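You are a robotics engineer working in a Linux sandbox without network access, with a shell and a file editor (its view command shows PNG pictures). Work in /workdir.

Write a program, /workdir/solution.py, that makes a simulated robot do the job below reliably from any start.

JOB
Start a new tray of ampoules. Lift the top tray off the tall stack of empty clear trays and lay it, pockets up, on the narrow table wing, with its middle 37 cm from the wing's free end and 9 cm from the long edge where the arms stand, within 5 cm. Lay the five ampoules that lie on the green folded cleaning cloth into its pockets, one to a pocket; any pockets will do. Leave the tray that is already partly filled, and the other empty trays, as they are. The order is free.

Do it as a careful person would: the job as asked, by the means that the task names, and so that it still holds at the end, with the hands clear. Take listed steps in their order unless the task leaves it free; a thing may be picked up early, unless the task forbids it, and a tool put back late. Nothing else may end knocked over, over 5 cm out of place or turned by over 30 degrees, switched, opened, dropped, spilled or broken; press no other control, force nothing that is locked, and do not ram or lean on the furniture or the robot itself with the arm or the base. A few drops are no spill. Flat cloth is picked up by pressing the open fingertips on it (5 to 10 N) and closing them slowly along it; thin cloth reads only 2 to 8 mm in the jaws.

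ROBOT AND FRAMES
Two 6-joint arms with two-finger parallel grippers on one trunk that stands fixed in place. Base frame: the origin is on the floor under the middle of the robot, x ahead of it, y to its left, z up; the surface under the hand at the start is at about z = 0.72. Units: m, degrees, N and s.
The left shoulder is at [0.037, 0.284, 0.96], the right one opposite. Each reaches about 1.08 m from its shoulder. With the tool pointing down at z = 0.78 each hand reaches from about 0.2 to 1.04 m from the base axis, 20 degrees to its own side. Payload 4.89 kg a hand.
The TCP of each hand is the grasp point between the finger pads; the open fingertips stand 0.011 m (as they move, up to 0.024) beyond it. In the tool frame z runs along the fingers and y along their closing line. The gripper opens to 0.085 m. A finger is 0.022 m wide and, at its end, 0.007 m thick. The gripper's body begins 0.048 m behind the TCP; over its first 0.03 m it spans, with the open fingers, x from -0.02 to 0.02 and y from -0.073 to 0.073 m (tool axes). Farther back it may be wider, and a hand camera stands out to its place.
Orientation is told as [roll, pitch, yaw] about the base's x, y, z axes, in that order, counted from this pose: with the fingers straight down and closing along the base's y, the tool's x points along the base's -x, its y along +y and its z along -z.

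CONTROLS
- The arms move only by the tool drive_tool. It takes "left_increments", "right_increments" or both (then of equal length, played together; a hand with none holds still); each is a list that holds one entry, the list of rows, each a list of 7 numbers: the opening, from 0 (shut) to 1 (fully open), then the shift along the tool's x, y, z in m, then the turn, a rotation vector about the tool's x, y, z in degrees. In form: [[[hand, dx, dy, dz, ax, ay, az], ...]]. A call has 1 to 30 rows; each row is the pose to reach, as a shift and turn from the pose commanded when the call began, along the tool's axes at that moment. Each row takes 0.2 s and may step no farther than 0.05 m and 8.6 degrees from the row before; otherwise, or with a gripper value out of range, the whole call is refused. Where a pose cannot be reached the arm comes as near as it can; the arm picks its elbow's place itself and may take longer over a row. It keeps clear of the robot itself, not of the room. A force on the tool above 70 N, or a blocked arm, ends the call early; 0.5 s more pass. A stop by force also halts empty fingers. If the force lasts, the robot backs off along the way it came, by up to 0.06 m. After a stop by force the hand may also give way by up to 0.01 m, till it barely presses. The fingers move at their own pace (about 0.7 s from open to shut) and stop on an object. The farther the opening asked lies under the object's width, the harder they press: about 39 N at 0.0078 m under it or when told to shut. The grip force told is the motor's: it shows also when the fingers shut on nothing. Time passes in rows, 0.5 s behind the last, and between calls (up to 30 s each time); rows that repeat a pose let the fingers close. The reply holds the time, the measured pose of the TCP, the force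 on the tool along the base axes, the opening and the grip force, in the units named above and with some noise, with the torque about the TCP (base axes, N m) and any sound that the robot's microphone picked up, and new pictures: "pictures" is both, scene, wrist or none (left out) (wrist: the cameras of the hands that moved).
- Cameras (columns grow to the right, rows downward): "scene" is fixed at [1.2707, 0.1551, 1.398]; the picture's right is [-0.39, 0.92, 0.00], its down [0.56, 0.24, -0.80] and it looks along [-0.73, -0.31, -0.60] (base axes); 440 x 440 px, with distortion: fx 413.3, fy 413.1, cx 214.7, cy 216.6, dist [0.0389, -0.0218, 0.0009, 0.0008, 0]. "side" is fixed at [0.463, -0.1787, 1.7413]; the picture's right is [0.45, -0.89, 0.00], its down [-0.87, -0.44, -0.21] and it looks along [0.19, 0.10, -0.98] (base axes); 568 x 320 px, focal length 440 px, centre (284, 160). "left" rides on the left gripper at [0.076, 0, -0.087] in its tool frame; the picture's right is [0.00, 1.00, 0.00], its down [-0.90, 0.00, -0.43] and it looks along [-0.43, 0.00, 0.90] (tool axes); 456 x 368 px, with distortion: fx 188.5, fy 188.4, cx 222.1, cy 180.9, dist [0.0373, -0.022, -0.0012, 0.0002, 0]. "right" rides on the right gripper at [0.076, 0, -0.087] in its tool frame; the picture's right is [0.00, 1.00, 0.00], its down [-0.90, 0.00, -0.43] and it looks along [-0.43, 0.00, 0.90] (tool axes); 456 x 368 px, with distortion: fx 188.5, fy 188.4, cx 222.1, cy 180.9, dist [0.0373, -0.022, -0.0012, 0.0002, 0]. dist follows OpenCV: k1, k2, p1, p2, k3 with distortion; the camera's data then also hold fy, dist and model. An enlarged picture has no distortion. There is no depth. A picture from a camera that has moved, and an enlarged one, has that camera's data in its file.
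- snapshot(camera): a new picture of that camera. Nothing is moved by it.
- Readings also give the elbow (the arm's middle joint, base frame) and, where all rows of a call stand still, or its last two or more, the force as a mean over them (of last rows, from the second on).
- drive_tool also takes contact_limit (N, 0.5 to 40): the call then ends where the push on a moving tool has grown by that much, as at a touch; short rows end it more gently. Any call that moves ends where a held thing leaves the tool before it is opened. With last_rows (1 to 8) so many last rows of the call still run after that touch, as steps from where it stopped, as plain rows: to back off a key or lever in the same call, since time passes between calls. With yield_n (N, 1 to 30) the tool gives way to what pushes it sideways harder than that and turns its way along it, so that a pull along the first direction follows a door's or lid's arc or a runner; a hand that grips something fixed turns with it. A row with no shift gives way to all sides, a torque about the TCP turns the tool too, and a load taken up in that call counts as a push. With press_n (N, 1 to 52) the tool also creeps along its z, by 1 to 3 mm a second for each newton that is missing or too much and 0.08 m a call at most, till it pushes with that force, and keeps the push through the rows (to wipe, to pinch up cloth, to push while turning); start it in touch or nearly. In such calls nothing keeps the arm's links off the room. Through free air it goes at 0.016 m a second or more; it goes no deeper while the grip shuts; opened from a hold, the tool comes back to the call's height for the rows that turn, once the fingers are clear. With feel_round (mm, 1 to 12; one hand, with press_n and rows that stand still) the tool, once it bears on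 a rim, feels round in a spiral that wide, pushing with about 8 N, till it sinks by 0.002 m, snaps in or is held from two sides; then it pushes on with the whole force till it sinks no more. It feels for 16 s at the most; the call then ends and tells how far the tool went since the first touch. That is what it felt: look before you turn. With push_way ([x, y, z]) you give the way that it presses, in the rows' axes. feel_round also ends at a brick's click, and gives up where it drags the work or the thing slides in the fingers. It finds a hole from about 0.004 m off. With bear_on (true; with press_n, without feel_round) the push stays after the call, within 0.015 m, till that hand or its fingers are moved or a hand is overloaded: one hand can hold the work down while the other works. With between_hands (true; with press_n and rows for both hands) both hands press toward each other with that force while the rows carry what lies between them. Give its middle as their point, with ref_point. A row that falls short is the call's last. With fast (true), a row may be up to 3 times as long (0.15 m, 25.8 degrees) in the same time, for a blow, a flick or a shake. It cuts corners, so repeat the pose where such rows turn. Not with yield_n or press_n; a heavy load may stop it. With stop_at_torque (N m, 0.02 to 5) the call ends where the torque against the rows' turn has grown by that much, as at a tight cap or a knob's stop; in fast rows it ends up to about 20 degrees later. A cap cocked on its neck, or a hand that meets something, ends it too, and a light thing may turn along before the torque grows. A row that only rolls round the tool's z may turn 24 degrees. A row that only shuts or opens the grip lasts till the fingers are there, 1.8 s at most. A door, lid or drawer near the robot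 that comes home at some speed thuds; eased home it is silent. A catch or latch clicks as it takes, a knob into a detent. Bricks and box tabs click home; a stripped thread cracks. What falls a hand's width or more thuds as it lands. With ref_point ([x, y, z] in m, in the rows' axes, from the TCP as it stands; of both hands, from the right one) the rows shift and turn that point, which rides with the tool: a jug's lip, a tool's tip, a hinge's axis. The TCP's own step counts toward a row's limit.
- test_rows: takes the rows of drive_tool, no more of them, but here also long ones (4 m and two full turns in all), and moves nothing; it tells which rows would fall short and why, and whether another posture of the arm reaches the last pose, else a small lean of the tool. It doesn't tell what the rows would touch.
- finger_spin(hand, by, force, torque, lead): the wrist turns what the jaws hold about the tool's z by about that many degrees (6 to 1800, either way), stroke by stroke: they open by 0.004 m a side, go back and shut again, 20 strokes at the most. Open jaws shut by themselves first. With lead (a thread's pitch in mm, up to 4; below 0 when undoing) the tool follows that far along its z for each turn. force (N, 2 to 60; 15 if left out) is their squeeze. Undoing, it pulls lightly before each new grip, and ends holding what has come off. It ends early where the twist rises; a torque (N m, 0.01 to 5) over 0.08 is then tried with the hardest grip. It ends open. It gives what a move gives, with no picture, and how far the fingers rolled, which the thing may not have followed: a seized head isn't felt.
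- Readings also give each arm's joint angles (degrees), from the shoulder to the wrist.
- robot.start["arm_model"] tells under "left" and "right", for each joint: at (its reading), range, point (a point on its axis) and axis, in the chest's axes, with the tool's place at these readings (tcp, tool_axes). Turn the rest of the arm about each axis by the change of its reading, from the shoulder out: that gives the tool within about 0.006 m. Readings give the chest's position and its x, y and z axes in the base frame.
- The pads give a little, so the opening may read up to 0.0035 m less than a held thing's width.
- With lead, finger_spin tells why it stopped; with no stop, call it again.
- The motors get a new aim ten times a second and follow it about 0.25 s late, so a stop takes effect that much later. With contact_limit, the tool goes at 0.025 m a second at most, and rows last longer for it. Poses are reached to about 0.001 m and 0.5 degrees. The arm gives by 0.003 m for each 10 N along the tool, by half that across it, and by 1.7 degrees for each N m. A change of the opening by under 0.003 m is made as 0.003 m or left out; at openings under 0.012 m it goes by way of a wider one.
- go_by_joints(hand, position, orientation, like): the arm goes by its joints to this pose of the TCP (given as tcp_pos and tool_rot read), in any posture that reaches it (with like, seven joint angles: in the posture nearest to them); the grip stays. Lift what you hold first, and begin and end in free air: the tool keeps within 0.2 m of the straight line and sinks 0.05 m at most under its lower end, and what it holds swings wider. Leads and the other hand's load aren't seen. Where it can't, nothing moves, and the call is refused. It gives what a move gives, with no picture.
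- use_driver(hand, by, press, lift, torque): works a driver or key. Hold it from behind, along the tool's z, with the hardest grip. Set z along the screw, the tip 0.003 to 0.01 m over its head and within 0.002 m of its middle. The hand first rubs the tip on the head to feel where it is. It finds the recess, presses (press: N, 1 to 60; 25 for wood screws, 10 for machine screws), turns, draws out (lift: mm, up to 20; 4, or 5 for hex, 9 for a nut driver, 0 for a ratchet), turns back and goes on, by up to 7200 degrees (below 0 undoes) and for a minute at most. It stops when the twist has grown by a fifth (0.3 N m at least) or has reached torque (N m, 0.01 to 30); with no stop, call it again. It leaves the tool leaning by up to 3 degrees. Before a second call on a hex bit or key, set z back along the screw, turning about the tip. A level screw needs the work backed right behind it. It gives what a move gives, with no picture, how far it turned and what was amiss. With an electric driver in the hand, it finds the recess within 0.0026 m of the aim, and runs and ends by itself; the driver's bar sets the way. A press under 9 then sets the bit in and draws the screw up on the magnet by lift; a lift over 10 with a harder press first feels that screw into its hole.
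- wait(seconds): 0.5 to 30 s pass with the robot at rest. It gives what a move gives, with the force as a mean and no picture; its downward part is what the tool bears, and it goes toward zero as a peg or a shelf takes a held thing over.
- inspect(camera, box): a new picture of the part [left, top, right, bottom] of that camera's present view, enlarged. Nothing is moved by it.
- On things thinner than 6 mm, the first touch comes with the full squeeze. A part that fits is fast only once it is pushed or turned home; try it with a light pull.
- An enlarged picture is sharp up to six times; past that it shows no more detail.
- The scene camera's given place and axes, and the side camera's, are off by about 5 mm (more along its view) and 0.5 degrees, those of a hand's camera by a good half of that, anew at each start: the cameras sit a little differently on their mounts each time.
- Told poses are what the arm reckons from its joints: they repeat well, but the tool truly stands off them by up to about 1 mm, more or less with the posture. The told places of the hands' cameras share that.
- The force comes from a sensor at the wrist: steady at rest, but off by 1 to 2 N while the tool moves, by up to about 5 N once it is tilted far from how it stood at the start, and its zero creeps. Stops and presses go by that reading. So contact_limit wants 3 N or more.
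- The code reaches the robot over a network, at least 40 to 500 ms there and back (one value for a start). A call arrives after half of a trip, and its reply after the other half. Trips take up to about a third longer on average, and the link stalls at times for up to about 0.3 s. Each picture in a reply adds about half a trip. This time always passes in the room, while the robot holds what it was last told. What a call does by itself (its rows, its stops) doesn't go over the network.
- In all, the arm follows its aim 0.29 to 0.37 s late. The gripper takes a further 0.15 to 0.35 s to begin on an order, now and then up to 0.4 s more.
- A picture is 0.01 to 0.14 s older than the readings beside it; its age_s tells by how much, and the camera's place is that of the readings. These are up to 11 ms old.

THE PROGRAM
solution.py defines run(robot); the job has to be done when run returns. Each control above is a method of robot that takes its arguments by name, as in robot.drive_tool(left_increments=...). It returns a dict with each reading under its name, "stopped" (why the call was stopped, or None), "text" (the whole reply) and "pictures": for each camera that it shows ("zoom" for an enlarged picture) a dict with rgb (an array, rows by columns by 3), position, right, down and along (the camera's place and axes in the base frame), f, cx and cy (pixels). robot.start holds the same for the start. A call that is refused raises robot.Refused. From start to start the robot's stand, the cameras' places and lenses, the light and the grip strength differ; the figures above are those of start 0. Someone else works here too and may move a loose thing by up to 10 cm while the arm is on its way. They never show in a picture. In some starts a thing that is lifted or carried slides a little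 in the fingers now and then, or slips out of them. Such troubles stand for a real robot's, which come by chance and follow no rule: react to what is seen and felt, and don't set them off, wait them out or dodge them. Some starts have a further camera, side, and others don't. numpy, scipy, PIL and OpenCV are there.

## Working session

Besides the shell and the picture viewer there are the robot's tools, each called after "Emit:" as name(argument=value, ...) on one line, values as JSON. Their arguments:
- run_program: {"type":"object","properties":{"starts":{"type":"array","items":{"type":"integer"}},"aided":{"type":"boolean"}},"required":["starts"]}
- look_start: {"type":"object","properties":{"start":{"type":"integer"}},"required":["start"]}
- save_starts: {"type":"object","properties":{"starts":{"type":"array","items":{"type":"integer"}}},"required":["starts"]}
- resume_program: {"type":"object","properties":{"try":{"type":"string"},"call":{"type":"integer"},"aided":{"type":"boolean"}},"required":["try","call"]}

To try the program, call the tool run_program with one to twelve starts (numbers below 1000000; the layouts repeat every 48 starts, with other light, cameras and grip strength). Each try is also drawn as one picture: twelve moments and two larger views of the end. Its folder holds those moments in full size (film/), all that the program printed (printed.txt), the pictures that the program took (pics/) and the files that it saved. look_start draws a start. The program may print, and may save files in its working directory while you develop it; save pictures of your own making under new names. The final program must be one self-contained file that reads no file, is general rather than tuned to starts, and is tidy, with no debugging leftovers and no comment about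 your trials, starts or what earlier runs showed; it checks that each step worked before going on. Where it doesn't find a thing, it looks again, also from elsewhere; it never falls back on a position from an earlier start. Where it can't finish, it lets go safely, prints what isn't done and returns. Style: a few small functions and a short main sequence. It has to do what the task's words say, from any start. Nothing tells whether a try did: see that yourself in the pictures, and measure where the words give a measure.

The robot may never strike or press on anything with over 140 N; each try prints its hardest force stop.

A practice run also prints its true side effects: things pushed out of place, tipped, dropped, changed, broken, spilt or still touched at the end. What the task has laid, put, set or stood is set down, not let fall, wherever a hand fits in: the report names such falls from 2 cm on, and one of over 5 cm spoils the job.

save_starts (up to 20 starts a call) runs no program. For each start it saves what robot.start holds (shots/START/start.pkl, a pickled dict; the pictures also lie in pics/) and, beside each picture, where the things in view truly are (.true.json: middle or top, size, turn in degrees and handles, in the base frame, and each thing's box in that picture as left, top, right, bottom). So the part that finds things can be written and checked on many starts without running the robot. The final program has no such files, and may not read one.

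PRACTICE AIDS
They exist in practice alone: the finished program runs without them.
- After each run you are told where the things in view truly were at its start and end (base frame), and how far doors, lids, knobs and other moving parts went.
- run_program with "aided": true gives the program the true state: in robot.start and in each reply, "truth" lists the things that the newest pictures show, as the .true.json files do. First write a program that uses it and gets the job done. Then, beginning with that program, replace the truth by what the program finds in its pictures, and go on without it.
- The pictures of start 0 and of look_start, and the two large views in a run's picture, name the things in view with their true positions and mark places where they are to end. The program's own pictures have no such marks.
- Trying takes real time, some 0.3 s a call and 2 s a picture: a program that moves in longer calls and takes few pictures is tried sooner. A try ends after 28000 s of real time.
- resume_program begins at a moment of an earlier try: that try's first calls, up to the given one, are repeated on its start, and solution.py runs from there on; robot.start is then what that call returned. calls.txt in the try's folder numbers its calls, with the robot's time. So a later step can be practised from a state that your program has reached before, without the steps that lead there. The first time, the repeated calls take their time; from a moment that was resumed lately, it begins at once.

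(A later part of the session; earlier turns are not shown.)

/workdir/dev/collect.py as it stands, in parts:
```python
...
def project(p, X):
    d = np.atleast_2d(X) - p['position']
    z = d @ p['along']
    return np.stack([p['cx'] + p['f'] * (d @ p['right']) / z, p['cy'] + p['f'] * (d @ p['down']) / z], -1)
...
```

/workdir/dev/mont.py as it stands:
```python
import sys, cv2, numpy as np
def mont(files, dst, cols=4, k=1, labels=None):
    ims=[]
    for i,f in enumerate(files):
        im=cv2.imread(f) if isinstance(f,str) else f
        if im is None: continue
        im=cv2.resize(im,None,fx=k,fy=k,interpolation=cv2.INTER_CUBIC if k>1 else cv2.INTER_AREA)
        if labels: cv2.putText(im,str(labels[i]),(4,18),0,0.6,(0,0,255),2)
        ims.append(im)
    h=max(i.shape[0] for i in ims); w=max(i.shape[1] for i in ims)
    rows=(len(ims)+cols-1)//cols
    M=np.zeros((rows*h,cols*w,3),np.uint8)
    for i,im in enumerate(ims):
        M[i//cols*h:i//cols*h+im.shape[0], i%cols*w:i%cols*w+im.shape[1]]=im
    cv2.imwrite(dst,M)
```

View /workdir/view/m1.png

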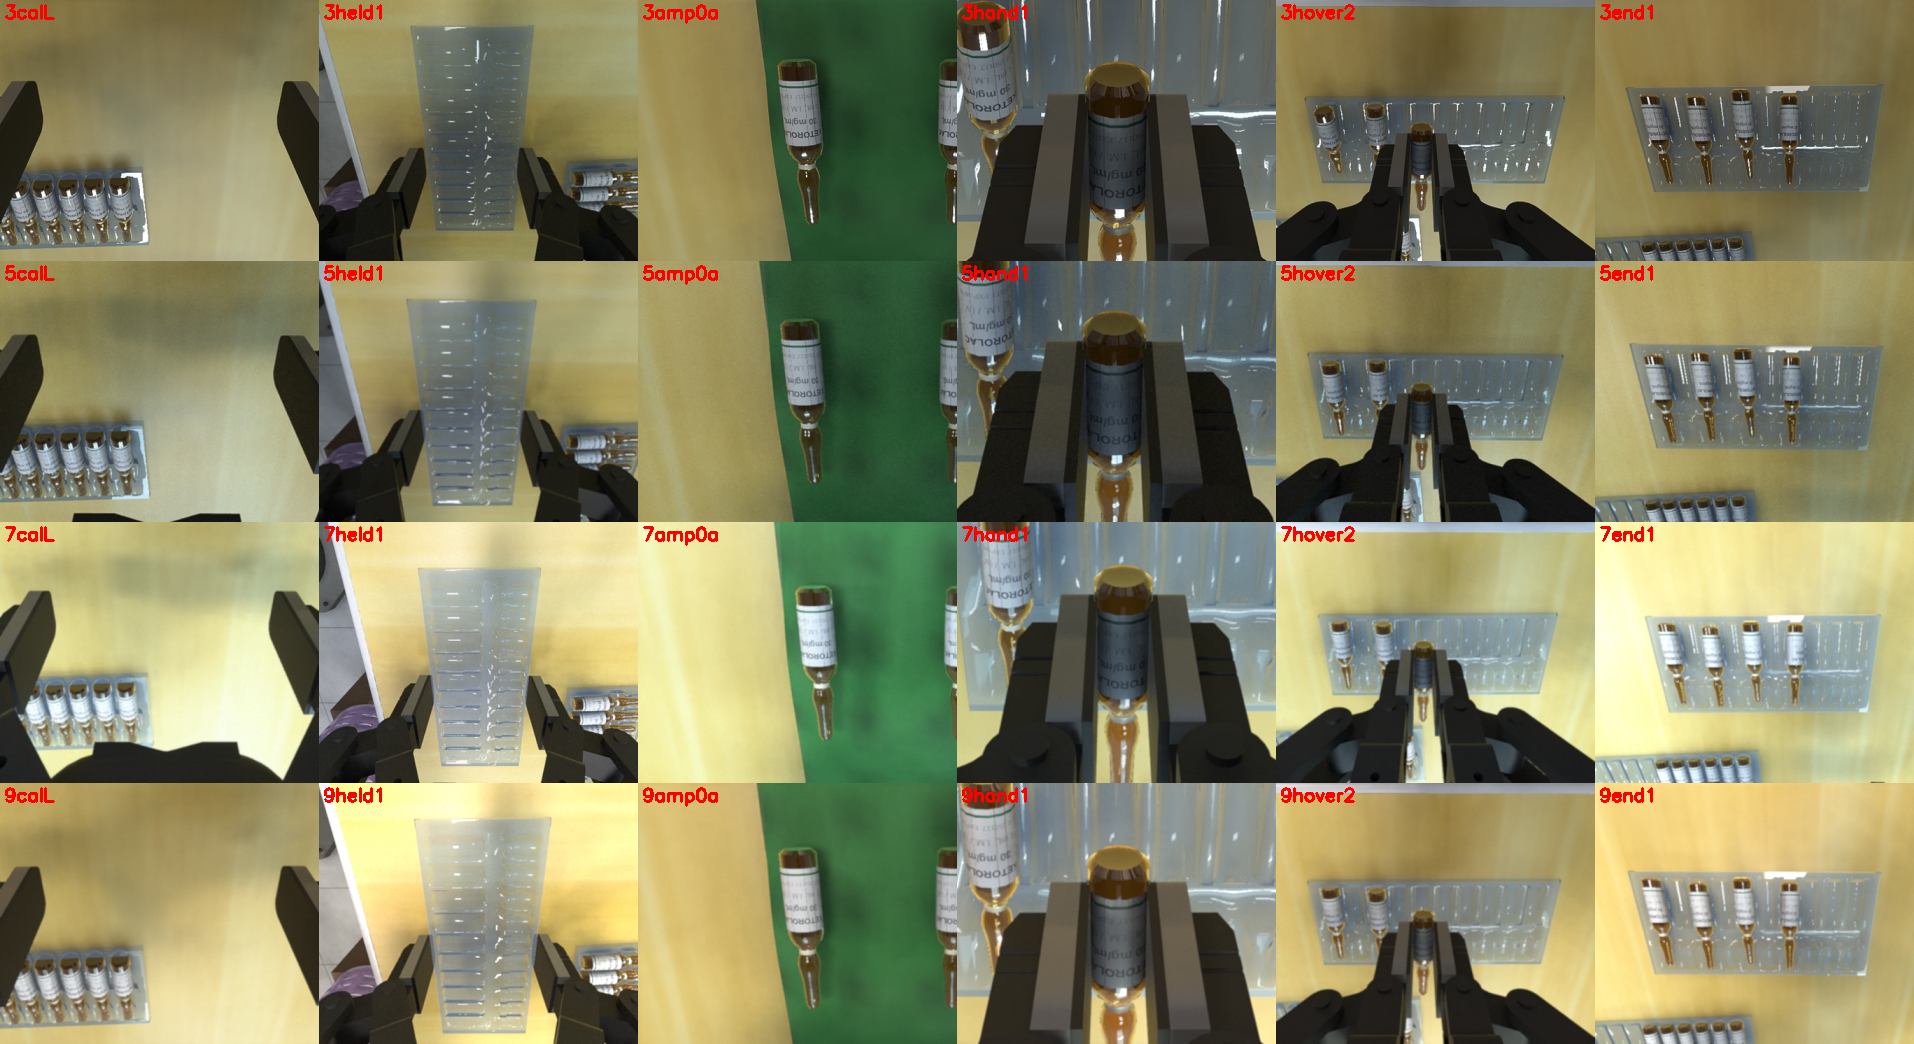

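```bash
cd /workdir; cat > dev/v0.py <<'E'
import numpy as np, cv2, pickle, sys
sys.path.insert(0,'/workdir/dev')
from mont import mont
S=(1,3,5,7,8,9,11,12)
DD={s:pickle.load(open(f'/workdir/runs/012_start{s}/data.pkl','rb')) for s in S}
def project(p,X):
    d=X-p['position']; z=d@p['along']
    return np.stack([p['cx']+p['f']*(d@p['right'])/z,p['cy']+p['f']*(d@p['down'])/z],-1)
def ortho(p,c,hx,hy,res):
    x=np.arange(-hx,hx,res); y=np.arange(-hy,hy,res)
    X=np.stack(np.broadcast_arrays(c[0]+x[:,None],c[1]+y[None],c[2]),-1)
    uv=project(p,X).astype(np.float32)
    return cv2.remap(p['rgb'],uv[...,0],uv[...,1],cv2.INTER_LINEAR)
E
python3 - <<'E'
import sys; sys.path.insert(0,'dev')
from v0 import *
ims=[]
for s in (3,7,11):
    D=DD[s]; o=D['o']
    for k,c,hx,hy,res in (('amp1a',o+[-0.054,0.26,0.0252],0.04,0.03,0.00025),('end1',o+[-0.11,-0.04,0.007],0.04,0.085,0.00025),('stack1',o+[0.116,-0.049,0.054],0.04,0.085,0.00025)):
        im=ortho(D[k],c,hx,hy,res); L=np.log(im.astype(np.float32)+8)
        if k=='amp1a':
            red=L[...,0]-L[...,1]; yel=(L[...,0]+L[...,1])/2-L[...,2]
            g=lambda a:np.repeat(np.clip(128+a*150,0,255).astype(np.uint8)[...,None],3,-1)
            row=[im[...,::-1],g(red),g(yel)]
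        else:
            yel=(L[...,0]+L[...,1])/2-L[...,2]
            row.append(np.hstack([im[:,:340,::-1],g(yel)[:,340:]]) if k=='end1' else g(yel)[:,:400])
    ims.append(np.hstack(row))
cv2.imwrite('view/m1.png',np.vstack(ims))
for s in S:
    p=DD[s]['calL']; print(s,p['f'],p['cx'],p['cy'],p['width'],DD[s]['calR']['width'],np.round(p['R'].T@(p['position']-p['tcp']),4),np.round(p['R'].T@p['along'],3))
E
```

```text
1 470.9 228.1 27.8 0.0851 0.0851 [ 0.0762  0.0007 -0.0866] [-0.431 -0.001  0.902]
3 470.9 228.1 27.8 0.0852 0.0852 [ 0.0764 -0.0003 -0.0865] [-0.429 -0.001  0.903]
5 470.9 228.1 27.8 0.0851 0.0851 [ 0.0757  0.0002 -0.0864] [-0.431  0.     0.902]
7 470.9 228.1 27.8 0.0853 0.0853 [ 0.0764  0.0005 -0.0859] [-0.43  -0.002  0.903]
8 470.9 228.1 27.8 0.085 0.085 [ 0.0767  0.0001 -0.0863] [-0.43   0.     0.903]
9 470.9 228.1 27.8 0.0852 0.0852 [ 0.0767 -0.0007 -0.0862] [-0.431  0.     0.903]
11 470.9 228.1 27.8 0.0852 0.0852 [ 0.0757  0.0002 -0.086 ] [-0.431  0.     0.902]
12 470.9 228.1 27.8 0.0853 0.0853 [ 0.076  -0.0007 -0.0866] [-0.431  0.001  0.902]
```

View /workdir/view/m1.png

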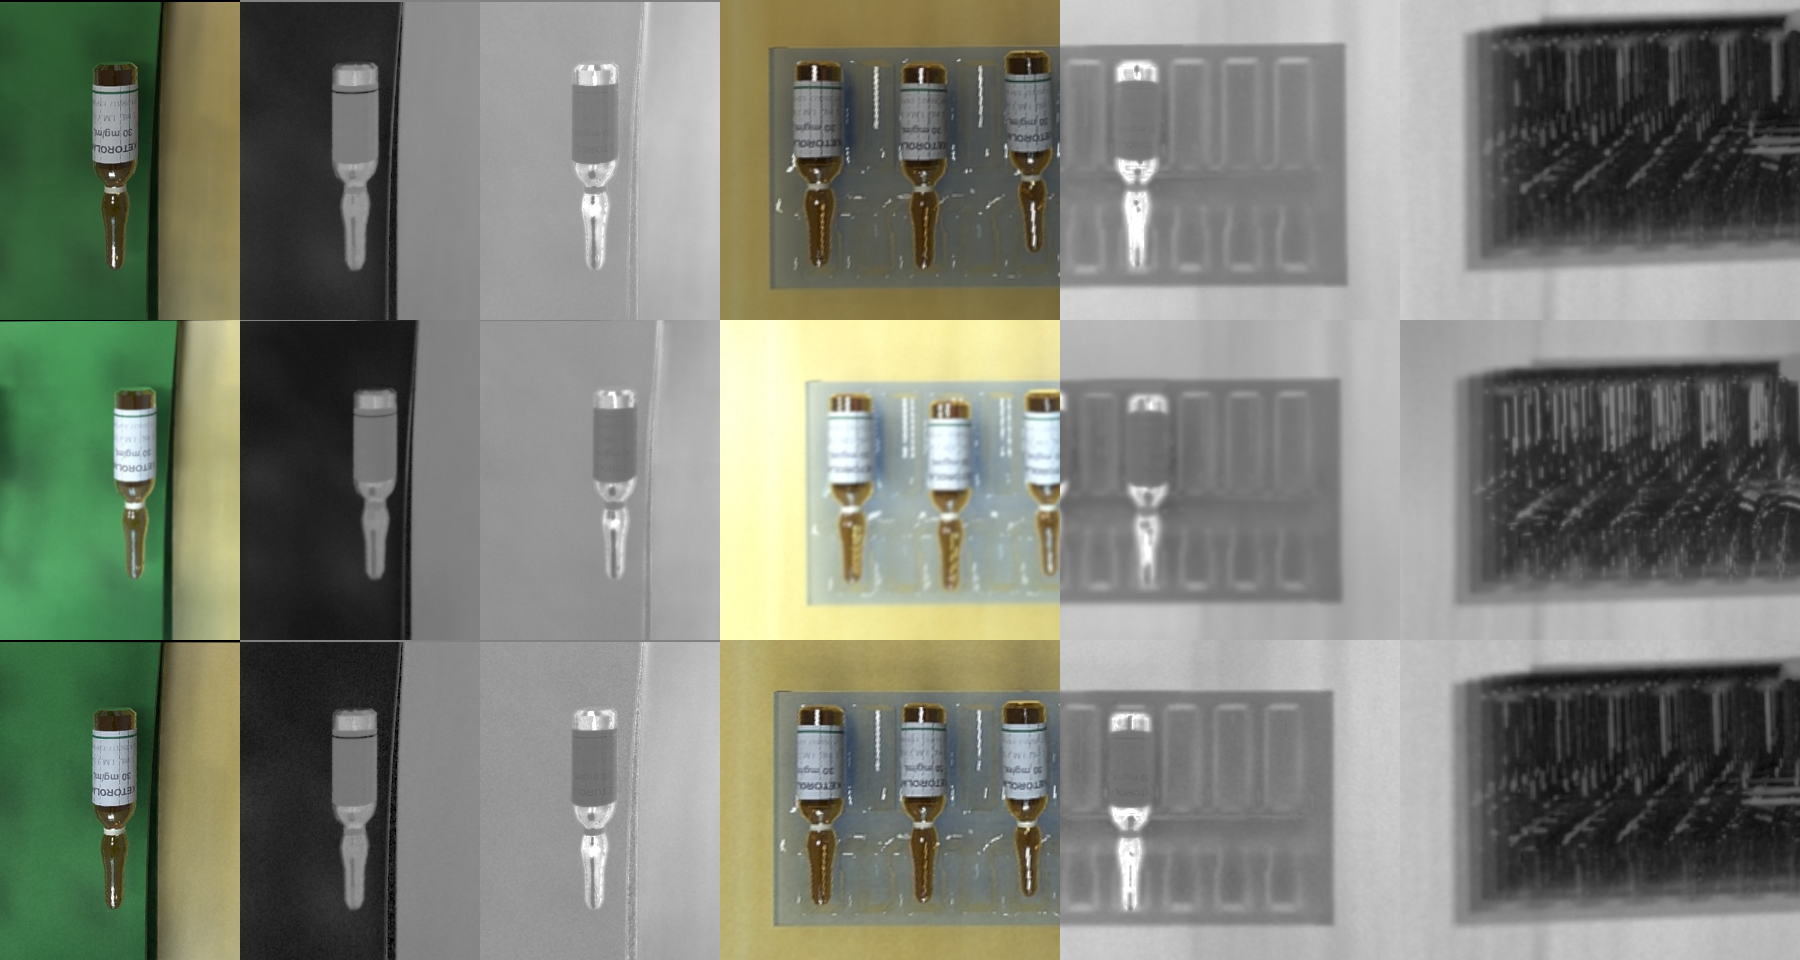

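```bash
cd /workdir; ls; ls dev runs; cat dev/base.py; cat dev/v0.py; cat dev/mont.py
```

```text
dev
pics
runs
shots
solution.py
start0
view
dev:
base.py
collect.py
mont.py
up.py
v0.py

runs:
004_start0
005_start0
006_start0
007_start0
008_start0
009_start0
010_start0
011_start1
011_start2
011_start3
011_start4
011_start5
011_start6
012_start1
012_start11
012_start12
012_start3
012_start5
012_start7
012_start8
012_start9
013_start3
import numpy as np, cv2, pickle, json
from scipy.spatial.transform import Rotation as Rot
DOWN = np.diag([-1.0, 1.0, -1.0])
def rot(roll=0, pitch=0, yaw=0):
    return Rot.from_euler('xyz', [roll, pitch, yaw], degrees=True).as_matrix() @ DOWN
class Hand:
    def __init__(s, robot, side):
        s.robot, s.side, s.grip = robot, side, 1.0
        s.read(robot.start)
    def read(s, r):
        s.r = r
        s.pos = np.array(r[s.side + '_tcp_pos']); s.R = rot(*r[s.side + '_tool_rot'])
        s.width = r[s.side + '_width']; s.force = np.array(r[s.side + '_contact_force'])
        return r
    def move(s, pos=None, R=None, grip=None, step=0.04, hold=0, **kw):
        pos = s.pos if pos is None else np.array(pos, float); R = s.R if R is None else R
        if grip is not None: s.grip = grip
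        while True:
            d = s.R.T @ (pos - s.pos); w = Rot.from_matrix(s.R.T @ R).as_rotvec(degrees=True)
            n = max(1, int(np.ceil(max(np.linalg.norm(d) / step, np.linalg.norm(w) / 8))))
            m = min(n, 30 - hold)
            rows = [[s.grip, *(d * k / n), *(w * k / n)] for k in range(1, m + 1)]
            rows += [rows[-1]] * hold
            r = s.read(s.robot.drive_tool(**{s.side + '_increments': [[[float(v) for v in q] for q in rows]]}, **kw))
            if m == n or r['stopped']: return r
SAVED = {}
def keep(name, r):
    for k, p in r['pictures'].items():
        SAVED[name] = dict(p, reading={a: b for a, b in r.items() if a not in ('pictures',)})
        cv2.imwrite(name + '.png', p['rgb'][..., ::-1])
    pickle.dump(SAVED, open('saved.pkl', 'wb'))
import numpy as np, cv2, pickle, sys
sys.path.insert(0,'/workdir/dev')
from mont import mont
S=(1,3,5,7,8,9,11,12)
DD={s:pickle.load(open(f'/workdir/runs/012_start{s}/data.pkl','rb')) for s in S}
def project(p,X):
    d=X-p['position']; z=d@p['along']
    return np.stack([p['cx']+p['f']*(d@p['right'])/z,p['cy']+p['f']*(d@p['down'])/z],-1)
def ortho(p,c,hx,hy,res):
    x=np.arange(-hx,hx,res); y=np.arange(-hy,hy,res)
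    X=np.stack(np.broadcast_arrays(c[0]+x[:,None],c[1]+y[None],c[2]),-1)
    uv=project(p,X).astype(np.float32)
    return cv2.remap(p['rgb'],uv[...,0],uv[...,1],cv2.INTER_LINEAR)
import sys, cv2, numpy as np
def mont(files, dst, cols=4, k=1, labels=None):
    ims=[]
    for i,f in enumerate(files):
        im=cv2.imread(f) if isinstance(f,str) else f
        if im is None: continue
        im=cv2.resize(im,None,fx=k,fy=k,interpolation=cv2.INTER_CUBIC if k>1 else cv2.INTER_AREA)
        if labels: cv2.putText(im,str(labels[i]),(4,18),0,0.6,(0,0,255),2)
        ims.append(im)
    h=max(i.shape[0] for i in ims); w=max(i.shape[1] for i in ims)
    rows=(len(ims)+cols-1)//cols
    M=np.zeros((rows*h,cols*w,3),np.uint8)
    for i,im in enumerate(ims):
        M[i//cols*h:i//cols*h+im.shape[0], i%cols*w:i%cols*w+im.shape[1]]=im
    cv2.imwrite(dst,M)
```

```bash
cd /workdir; cat dev/collect.py; cat shots/0/pics/000_scene.true.json | head -c 3000
```

```text
import numpy as np, cv2, pickle, json
from scipy.spatial.transform import Rotation as Rot
DOWN = np.diag([-1.0, 1.0, -1.0])
def rot(roll=0, pitch=0, yaw=0):
    return Rot.from_euler('xyz', [roll, pitch, yaw], degrees=True).as_matrix() @ DOWN
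class Hand:
    def __init__(s, robot, side):
        s.robot, s.side, s.grip = robot, side, 1.0
        s.read(robot.start)
    def read(s, r):
        s.r = r
        s.pos = np.array(r[s.side + '_tcp_pos']); s.R = rot(*r[s.side + '_tool_rot'])
        s.width = r[s.side + '_width']; s.force = np.array(r[s.side + '_contact_force'])
        return r
    def move(s, pos=None, R=None, grip=None, step=0.04, hold=0, **kw):
        pos = s.pos if pos is None else np.array(pos, float); R = s.R if R is None else R
        if grip is not None: s.grip = grip
        while True:
            d = s.R.T @ (pos - s.pos); w = Rot.from_matrix(s.R.T @ R).as_rotvec(degrees=True)
            n = max(1, int(np.ceil(max(np.linalg.norm(d) / step, np.linalg.norm(w) / 8))))
            m = min(n, 30 - hold)
            rows = [[s.grip, *(d * k / n), *(w * k / n)] for k in range(1, m + 1)]
            rows += [rows[-1]] * hold
            r = s.read(s.robot.drive_tool(**{s.side + '_increments': [[[float(v) for v in q] for q in rows]]}, **kw))
            if m == n or r['stopped']: return r
SAVED = {}
def keep(name, r):
    for k, p in r['pictures'].items():
        SAVED[name] = dict(p, reading={a: b for a, b in r.items() if a not in ('pictures',)})
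        cv2.imwrite(name + '.png', p['rgb'][..., ::-1])
    pickle.dump(SAVED, open('saved.pkl', 'wb'))
DATA = {}
def project(p, X):
    d = np.atleast_2d(X) - p['position']
    z = d @ p['along']
    return np.stack([p['cx'] + p['f'] * (d @ p['right']) / z, p['cy'] + p['f'] * (d @ p['down']) / z], -1)
def shot(H, name, pts=None, box=None):
    if pts is not None:
        c = dict(H.cam0); c['position'] = H.pos + H.R @ H.cam_p
        for k in ('right', 'down', 'along'): c[k] = H.R @ H.cam_ax[k]
        uv = project(c, pts); lo = np.maximum(uv.min(0), 0); hi = np.minimum(uv.max(0), [455, 367])
        box = [int(lo[0]), int(lo[1]), int(hi[0]) + 1, int(hi[1]) + 1]
    r = H.robot.snapshot(camera=H.side) if box is None else H.robot.inspect(camera=H.side, box=box)
    p = list(r['pictures'].values())[0]
    DATA[name] = dict(p, side=H.side, tcp=H.pos.copy(), R=H.R.copy(), width=H.width, truth=r.get('truth'), box=box)
def setup(H):
    H.cam0 = {k: v for k, v in H.robot.start['pictures'][H.side].items() if k != 'rgb'}
    H.cam_p = H.R.T @ (H.cam0['position'] - H.pos)
    H.cam_ax = {k: H.R.T @ H.cam0[k] for k in ('right', 'down', 'along')}
def around(c, a, b): return np.array([c + [i * a, j * b, 0] for i in (-1, 1) for j in (-1, 1)])
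LOG = []
def fine(H, p, R=None, **k):
    H.move(p, R, **k); e = [np.round(1000 * (H.pos - p), 1).tolist()]
    for i in range(3):
        if np.abs(H.pos - p).max() < 0.00025: break
        H.move(p, R); e.append(np.round(1000 * (H.pos - p), 1).tolist())
    LOG.append(str(e))
def run(robot):
    o = np.array([t for t in robot.start['truth'] if 'wing' in t['name']][0]['top'])
    DATA['o'] = o
    R = Hand(robot, 'right'); L = Hand(robot, 'left'); setup(R); setup(L)
    g = o + [-0.11, -0.04, 0]
    R.move([0.45, -0.45, 1.08], rot())
    L.move([0.62, 0.12, 1.12], rot()); shot(L, 'overL')
    L.move(g + [0, 0, 0.04], rot(), hold=1); shot(L, 'calL', box=[130, 170, 314, 320])
    L.move(g + [0, 0, 0.018]); L.move(g + [0, 0, 0.005], step=0.002, contact_limit=3); L.read(robot.wait(seconds=0.5)); DATA['touchL'] = (L.pos.copy(), L.force.copy())
    L.move(g + [0, 0, 0.1]); L.move([0.45, 0.45, 1.08], rot())
    R.move(g + [0.17, 0, 0.33], rot()); shot(R, 'overR')
    R.move(g + [0, 0, 0.04], rot(), hold=1); shot(R, 'calR', box=[130, 170, 314, 320])
    R.move(g + [0, 0, 0.018]); R.move(g + [0, 0, 0.005], step=0.002, contact_limit=3); R.read(robot.wait(seconds=0.5)); DATA['touchR'] = (R.pos.copy(), R.force.copy())
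    R.move(g + [0, 0, 0.14])
    st = o + [0.116, -0.049, 0.0505]
    G = rot(pitch=-4) @ Rot.from_euler('z', 88, degrees=True).as_matrix()
    n = -G[:, 2]; top = st + 0.0035 * n
    V = rot(yaw=-88)
    for i, dx in enumerate((-0.055, -0.01, 0.03)):
        R.move(top + [dx, -0.05, 0.085], V, hold=1); shot(R, f'stack{i}', around(top, 0.05, 0.09))
    R.move(top + 0.04 * n, G, grip=72 / 85)
    fine(R, top + (0.0188 - 0.0042) * n, G, step=0.01)
    R.move(grip=54 / 85, hold=2)
    R.move(R.pos + 0.015 * n, step=0.005, hold=1); shot(R, 'held0', around(top + 0.015 * n, 0.045, 0.085))
    G2 = rot(yaw=-90)
    R.move(g + [0, 0, 0.08], G2, step=0.02); R.move(g + [0, 0, 0.035], G2, step=0.02, hold=1); shot(R, 'held1', around(g + [0, 0, 0.02], 0.045, 0.085))
    R.move(g + [0, 0, 0.015], G2, step=0.002, contact_limit=3); DATA['laid'] = R.pos.copy()
    R.move(grip=70 / 85, hold=2)
    R.move(g + [0, 0, 0.06], G2, step=0.02, grip=70 / 85)
    for i, dx in enumerate((-0.055, 0.03)):
        R.move(g + [dx, -0.05, 0.092], G2, hold=1, grip=1); shot(R, f'laid{i}', around(g, 0.05, 0.09))
    R.move(g + [0, 0, 0.3], rot()); R.move([0.45, -0.45, 1.08], rot())
    cl = o + [-0.06, 0.19, 0.025]
    L.move(cl + [0.03, 0, 0.16], rot(), hold=1); shot(L, 'cloth', around(cl, 0.12, 0.13))
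    A = [(-54, 125), (-54, 260), (6, 190), (-54, 170)]
    tray = g + [0.0, 0, 0.0063]
    for k, (a, off) in enumerate(zip(A, (0, 0.002, -0.002, 0.001))):
        c = o + [a[0] / 1000, a[1] / 1000, 0.0252]
        p = c + [-0.010, 0, 0.0242 - 0.0035]
        L.move(p + [0.045, 0.035, 0.04], rot(), grip=1, hold=1); shot(L, f'amp{k}a', around(c, 0.04, 0.03))
        L.move(p + [0, 0, 0.02], rot(), grip=26 / 85, hold=2); shot(L, f'amp{k}b', around(c, 0.04, 0.03))
        fine(L, p, rot(), step=0.01)
        L.move(grip=4 / 85, hold=2); LOG.append(f"grip {L.r['time_s']} {L.width} {L.r['left_gripper_force']}")
        L.move(p + [0, 0, 0.012], step=0.01)
        q = tray + [-0.010 + off, -0.0585 + 0.026 * k, 0.0242 - 0.0035]
        L.move(q + [0, 0, 0.03], step=0.02, hold=1); shot(L, f'hand{k}', box=[182, 180, 262, 246]); shot(L, f'hover{k}', around(tray, 0.045, 0.085))
        fine(L, q + [0, 0, 0.008], rot(), step=0.01)
        L.move(L.pos + [0, 0, -0.01], step=0.002, contact_limit=3); LOG.append(f'touch {np.round(1000 * (L.pos - q), 1)}')
        L.move(L.pos + [0, 0, 0.001]); L.move(grip=17 / 85, hold=1)
        L.move(q + [0, 0, 0.03], step=0.01)
    for i, d in enumerate(([0.0, -0.02, 0.06], [0.065, 0.02, 0.06])):
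        L.move(tray + d, rot(), grip=1, hold=2); shot(L, f'end{i}', around(tray, 0.045, 0.085))
    L.move(g + [0.1, 0.05, 0.25], rot(), hold=1); shot(L, 'search', around(g + [0.07, 0.08, 0], 0.16, 0.22))
    DATA['log'] = LOG
    pickle.dump(DATA, open('data.pkl', 'wb'))
{"time_s": 0.0, "things": [{"name": "empty ampoule tray", "centre": [0.806, -0.179, 0.771], "size": [0.142, 0.06, 0.007], "yaw": -88.0, "tilt": 4, "foot_top_z": [0.765, 0.776], "box": [113, 273, 189, 310]}, {"name": "narrow table wing", "top": [0.69, -0.13, 0.72], "size": [0.6, 0.34], "yaw": -90.0}, {"name": "ampoule", "centre": [0.636, -0.005, 0.745], "size": [0.01, 0.05, 0.011], "yaw": -90.0, "tilt": 0, "foot_top_z": [0.74, 0.751], "box": [256, 261, 266, 278]}, {"name": "empty ampoule tray", "top": [0.806, -0.179, 0.768], "size": [0.128, 0.052], "yaw": -88.0}, {"name": "ampoule", "centre": [0.636, 0.04, 0.745], "size": [0.01, 0.05, 0.011], "yaw": -90.0, "tilt": 0, "foot_top_z": [0.74, 0.751], "box": [277, 266, 286, 284]}, {"name": "ampoule", "centre": [0.636, 0.085, 0.745], "size": [0.01, 0.05, 0.011], "yaw": -90.0, "tilt": 0, "foot_top_z": [0.74, 0.751], "box": [297, 272, 305, 290]}, {"name": "ampoule", "centre": [0.636, 0.13, 0.745], "size": [0.01, 0.05, 0.011], "yaw": -90.0, "tilt": 0, "foot_top_z": [0.74, 0.751], "box": [319, 279, 327, 297]}, {"name": "ampoule", "centre": [0.696, 0.06, 0.745], "size": [0.01, 0.05, 0.011], "yaw": -90.0, "tilt": 0, "foot_top_z": [0.74, 0.751], "box": [278, 288, 287, 307]}, {"name": "ampoule", "centre": [0.673, -0.215, 0.726], "size": [0.01, 0.05, 0.011], "yaw": -87.0, "tilt": 9, "foot_top_z": [0.72, 0.732], "box": [163, 252, 175, 268]}, {"name": "ampoule", "centre": [0.673, -0.228, 0.726], "size": [0.01, 0.05, 0.011], "yaw": -87.0, "tilt": 42, "foot_top_z": [0.719,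 0.734], "box": [158, 251, 170, 266]}, {"name": "ampoule", "centre": [0.672, -0.202, 0.726], "size": [0.01, 0.05, 0.011], "yaw": -87.0, "tilt": 31, "foot_top_z": [0.719, 0.734], "box": [169, 253, 180, 270]}, {"name": "ampoule", "centre": [0.674, -0.241, 0.726], "size": [0.01, 0.05, 0.011], "yaw": -87.0, "tilt": 14, "foot_top_z": [0.72, 0.733], "box": [154, 250, 165, 266]}, {"name": "ampoule", "centre": [0.671, -0.189, 0.726], "size": [0.01, 0.05, 0.011], "yaw": -87.0, "tilt": 4, "foot_top_z": [0.721, 0.732], "box": [174, 255, 185, 270]}, {"name": "ampoule", "centre": [0.675, -0.254, 0.726], "size": [0.01, 0.05, 0.011], "yaw": -87.0, "tilt": 0, "foot_top_z": [0.721, 0.732], "box": [148, 248, 160, 264]}, {"name": "begun ampoule tray", "centre": [0.674, -0.248, 0.723], "size": [0.142, 0.06, 0.007], "yaw": -87.0, "tilt": 0, "foot_top_z": [0.72, 0.727], "box": [124, 243, 189, 274]}, {"name": "empty ampoule tray", "centre": [0.804, -0.179, 0.764], "size": [0.142, 0.06, 0.007], "yaw": -88.0, "tilt": 3, "foot_top_z": [0.759, 0.769], "box": [113, 276, 191, 313]}]}
```

```bash
cd /workdir; cat > dev/t1.py <<'E'
from v0 import *
ims=[];lab=[]
for n in ('overL','overR','calR','stack0','stack2','held0','held1','laid0','cloth','amp0a','amp0b','hand0','hover2','end0','end1','search'):
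    ims.append(DD[5][n]['rgb'][...,::-1].copy()); lab.append(n)
mont(ims,'/workdir/view/a.png',4,1,lab)
E
cd dev && python t1.py
```

```text
(no output)
```

View /workdir/view/a.png

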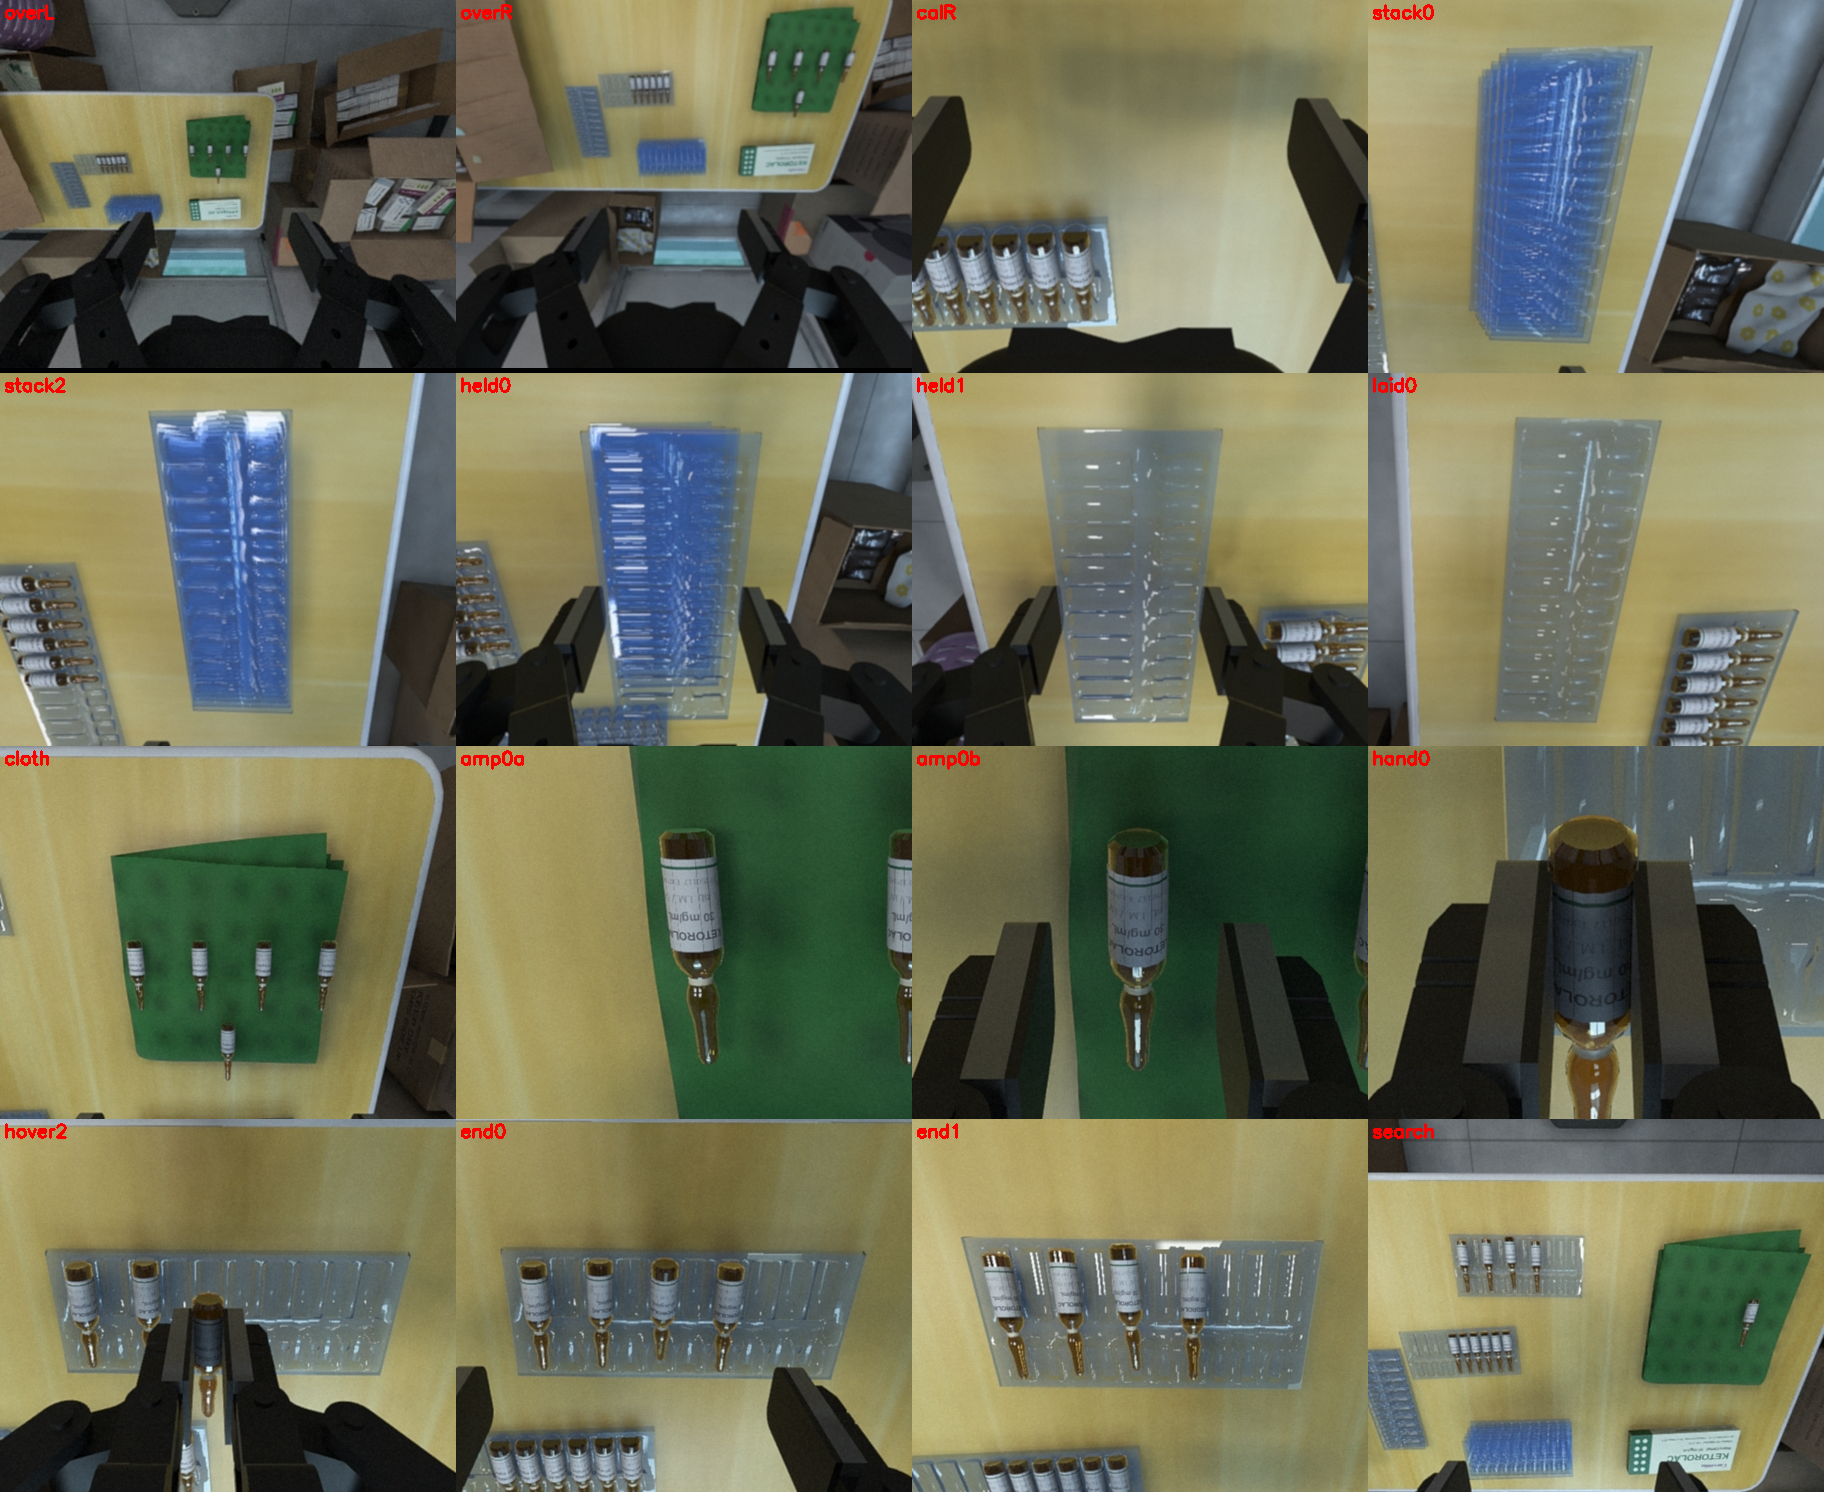

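View /workdir/start0/pics/000_scene.png

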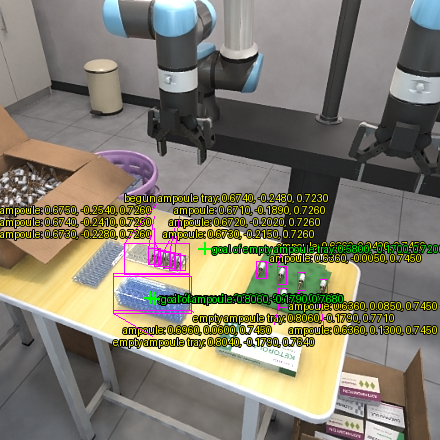

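```bash
cd /workdir/dev; cat > vis.py <<'E'
import numpy as np, cv2
from scipy.spatial.transform import Rotation
from scipy.optimize import least_squares
from scipy.ndimage import gaussian_filter1d, map_coordinates
MM = 0.001
YELLOW, RED, LIGHT = range(3)
def turn(v): return Rotation.from_rotvec(v, degrees=True).as_matrix()
class View:
    def __init__(self, picture, eye=None, axes=None):
        self.rgb = picture['rgb']
        rgb = cv2.GaussianBlur(picture['rgb'].astype(np.float32), (0, 0), 0.7)
        r, g, b = np.log(rgb + 10).transpose(2, 0, 1)
        self.tones = np.dstack([(r + g) / 2 - b, r - g, rgb.mean(2) / 128])
        self.eye = np.array(picture['position']) if eye is None else eye
        self.axes = np.array([picture[k] for k in ('right', 'down', 'along')]).T if axes is None else axes
        self.f, self.centre = picture['f'], np.array([picture['cx'], picture['cy']])
    def project(self, points):
        p = (points - self.eye) @ self.axes
        return self.centre + self.f * p[..., :2] / p[..., 2:]
    def at(self, px):
        px = px.astype(np.float32)
        return cv2.remap(self.tones, px[..., 0], px[..., 1], cv2.INTER_LINEAR, borderValue=(np.nan,) * 3)

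def find_edges(view, pos, R, outline, reach):
    lines = outline((view.eye - pos) @ R)
    t = (np.arange(8)[:, None] + 0.5) / 8
    points = np.concatenate([np.add(a, t * np.subtract(b, a)) for a, b, _ in lines]) * MM
    ...
E
cat > t2.py <<'E'
from v0 import *
ims=[];lab=[]
for s in (3,7,9):
  for n in ('calR','amp0b','hand0'):
    ims.append(DD[s][n]['rgb'][...,::-1].copy()); lab.append(f'{s} {n}')
    print(s,n,DD[s][n]['f'],DD[s][n]['cx'],DD[s][n]['cy'],DD[s][n]['width'])
mont(ims,'/workdir/view/a.png',3,1.4,lab)
E
python t2.py
```

```text
3 calR 470.9 228.1 27.8 0.0852
3 amp0b 827.9 221.8 78.7 0.0264
3 hand0 1066.0 228.5 5.1 0.0104
7 calR 470.9 228.1 27.8 0.0853
7 amp0b 818.2 234.7 77.7 0.0265
7 hand0 1066.0 228.5 5.1 0.0105
9 calR 470.9 228.1 27.8 0.0852
9 amp0b 819.0 221.9 81.8 0.0255
9 hand0 1066.0 228.5 5.1 0.0105
```

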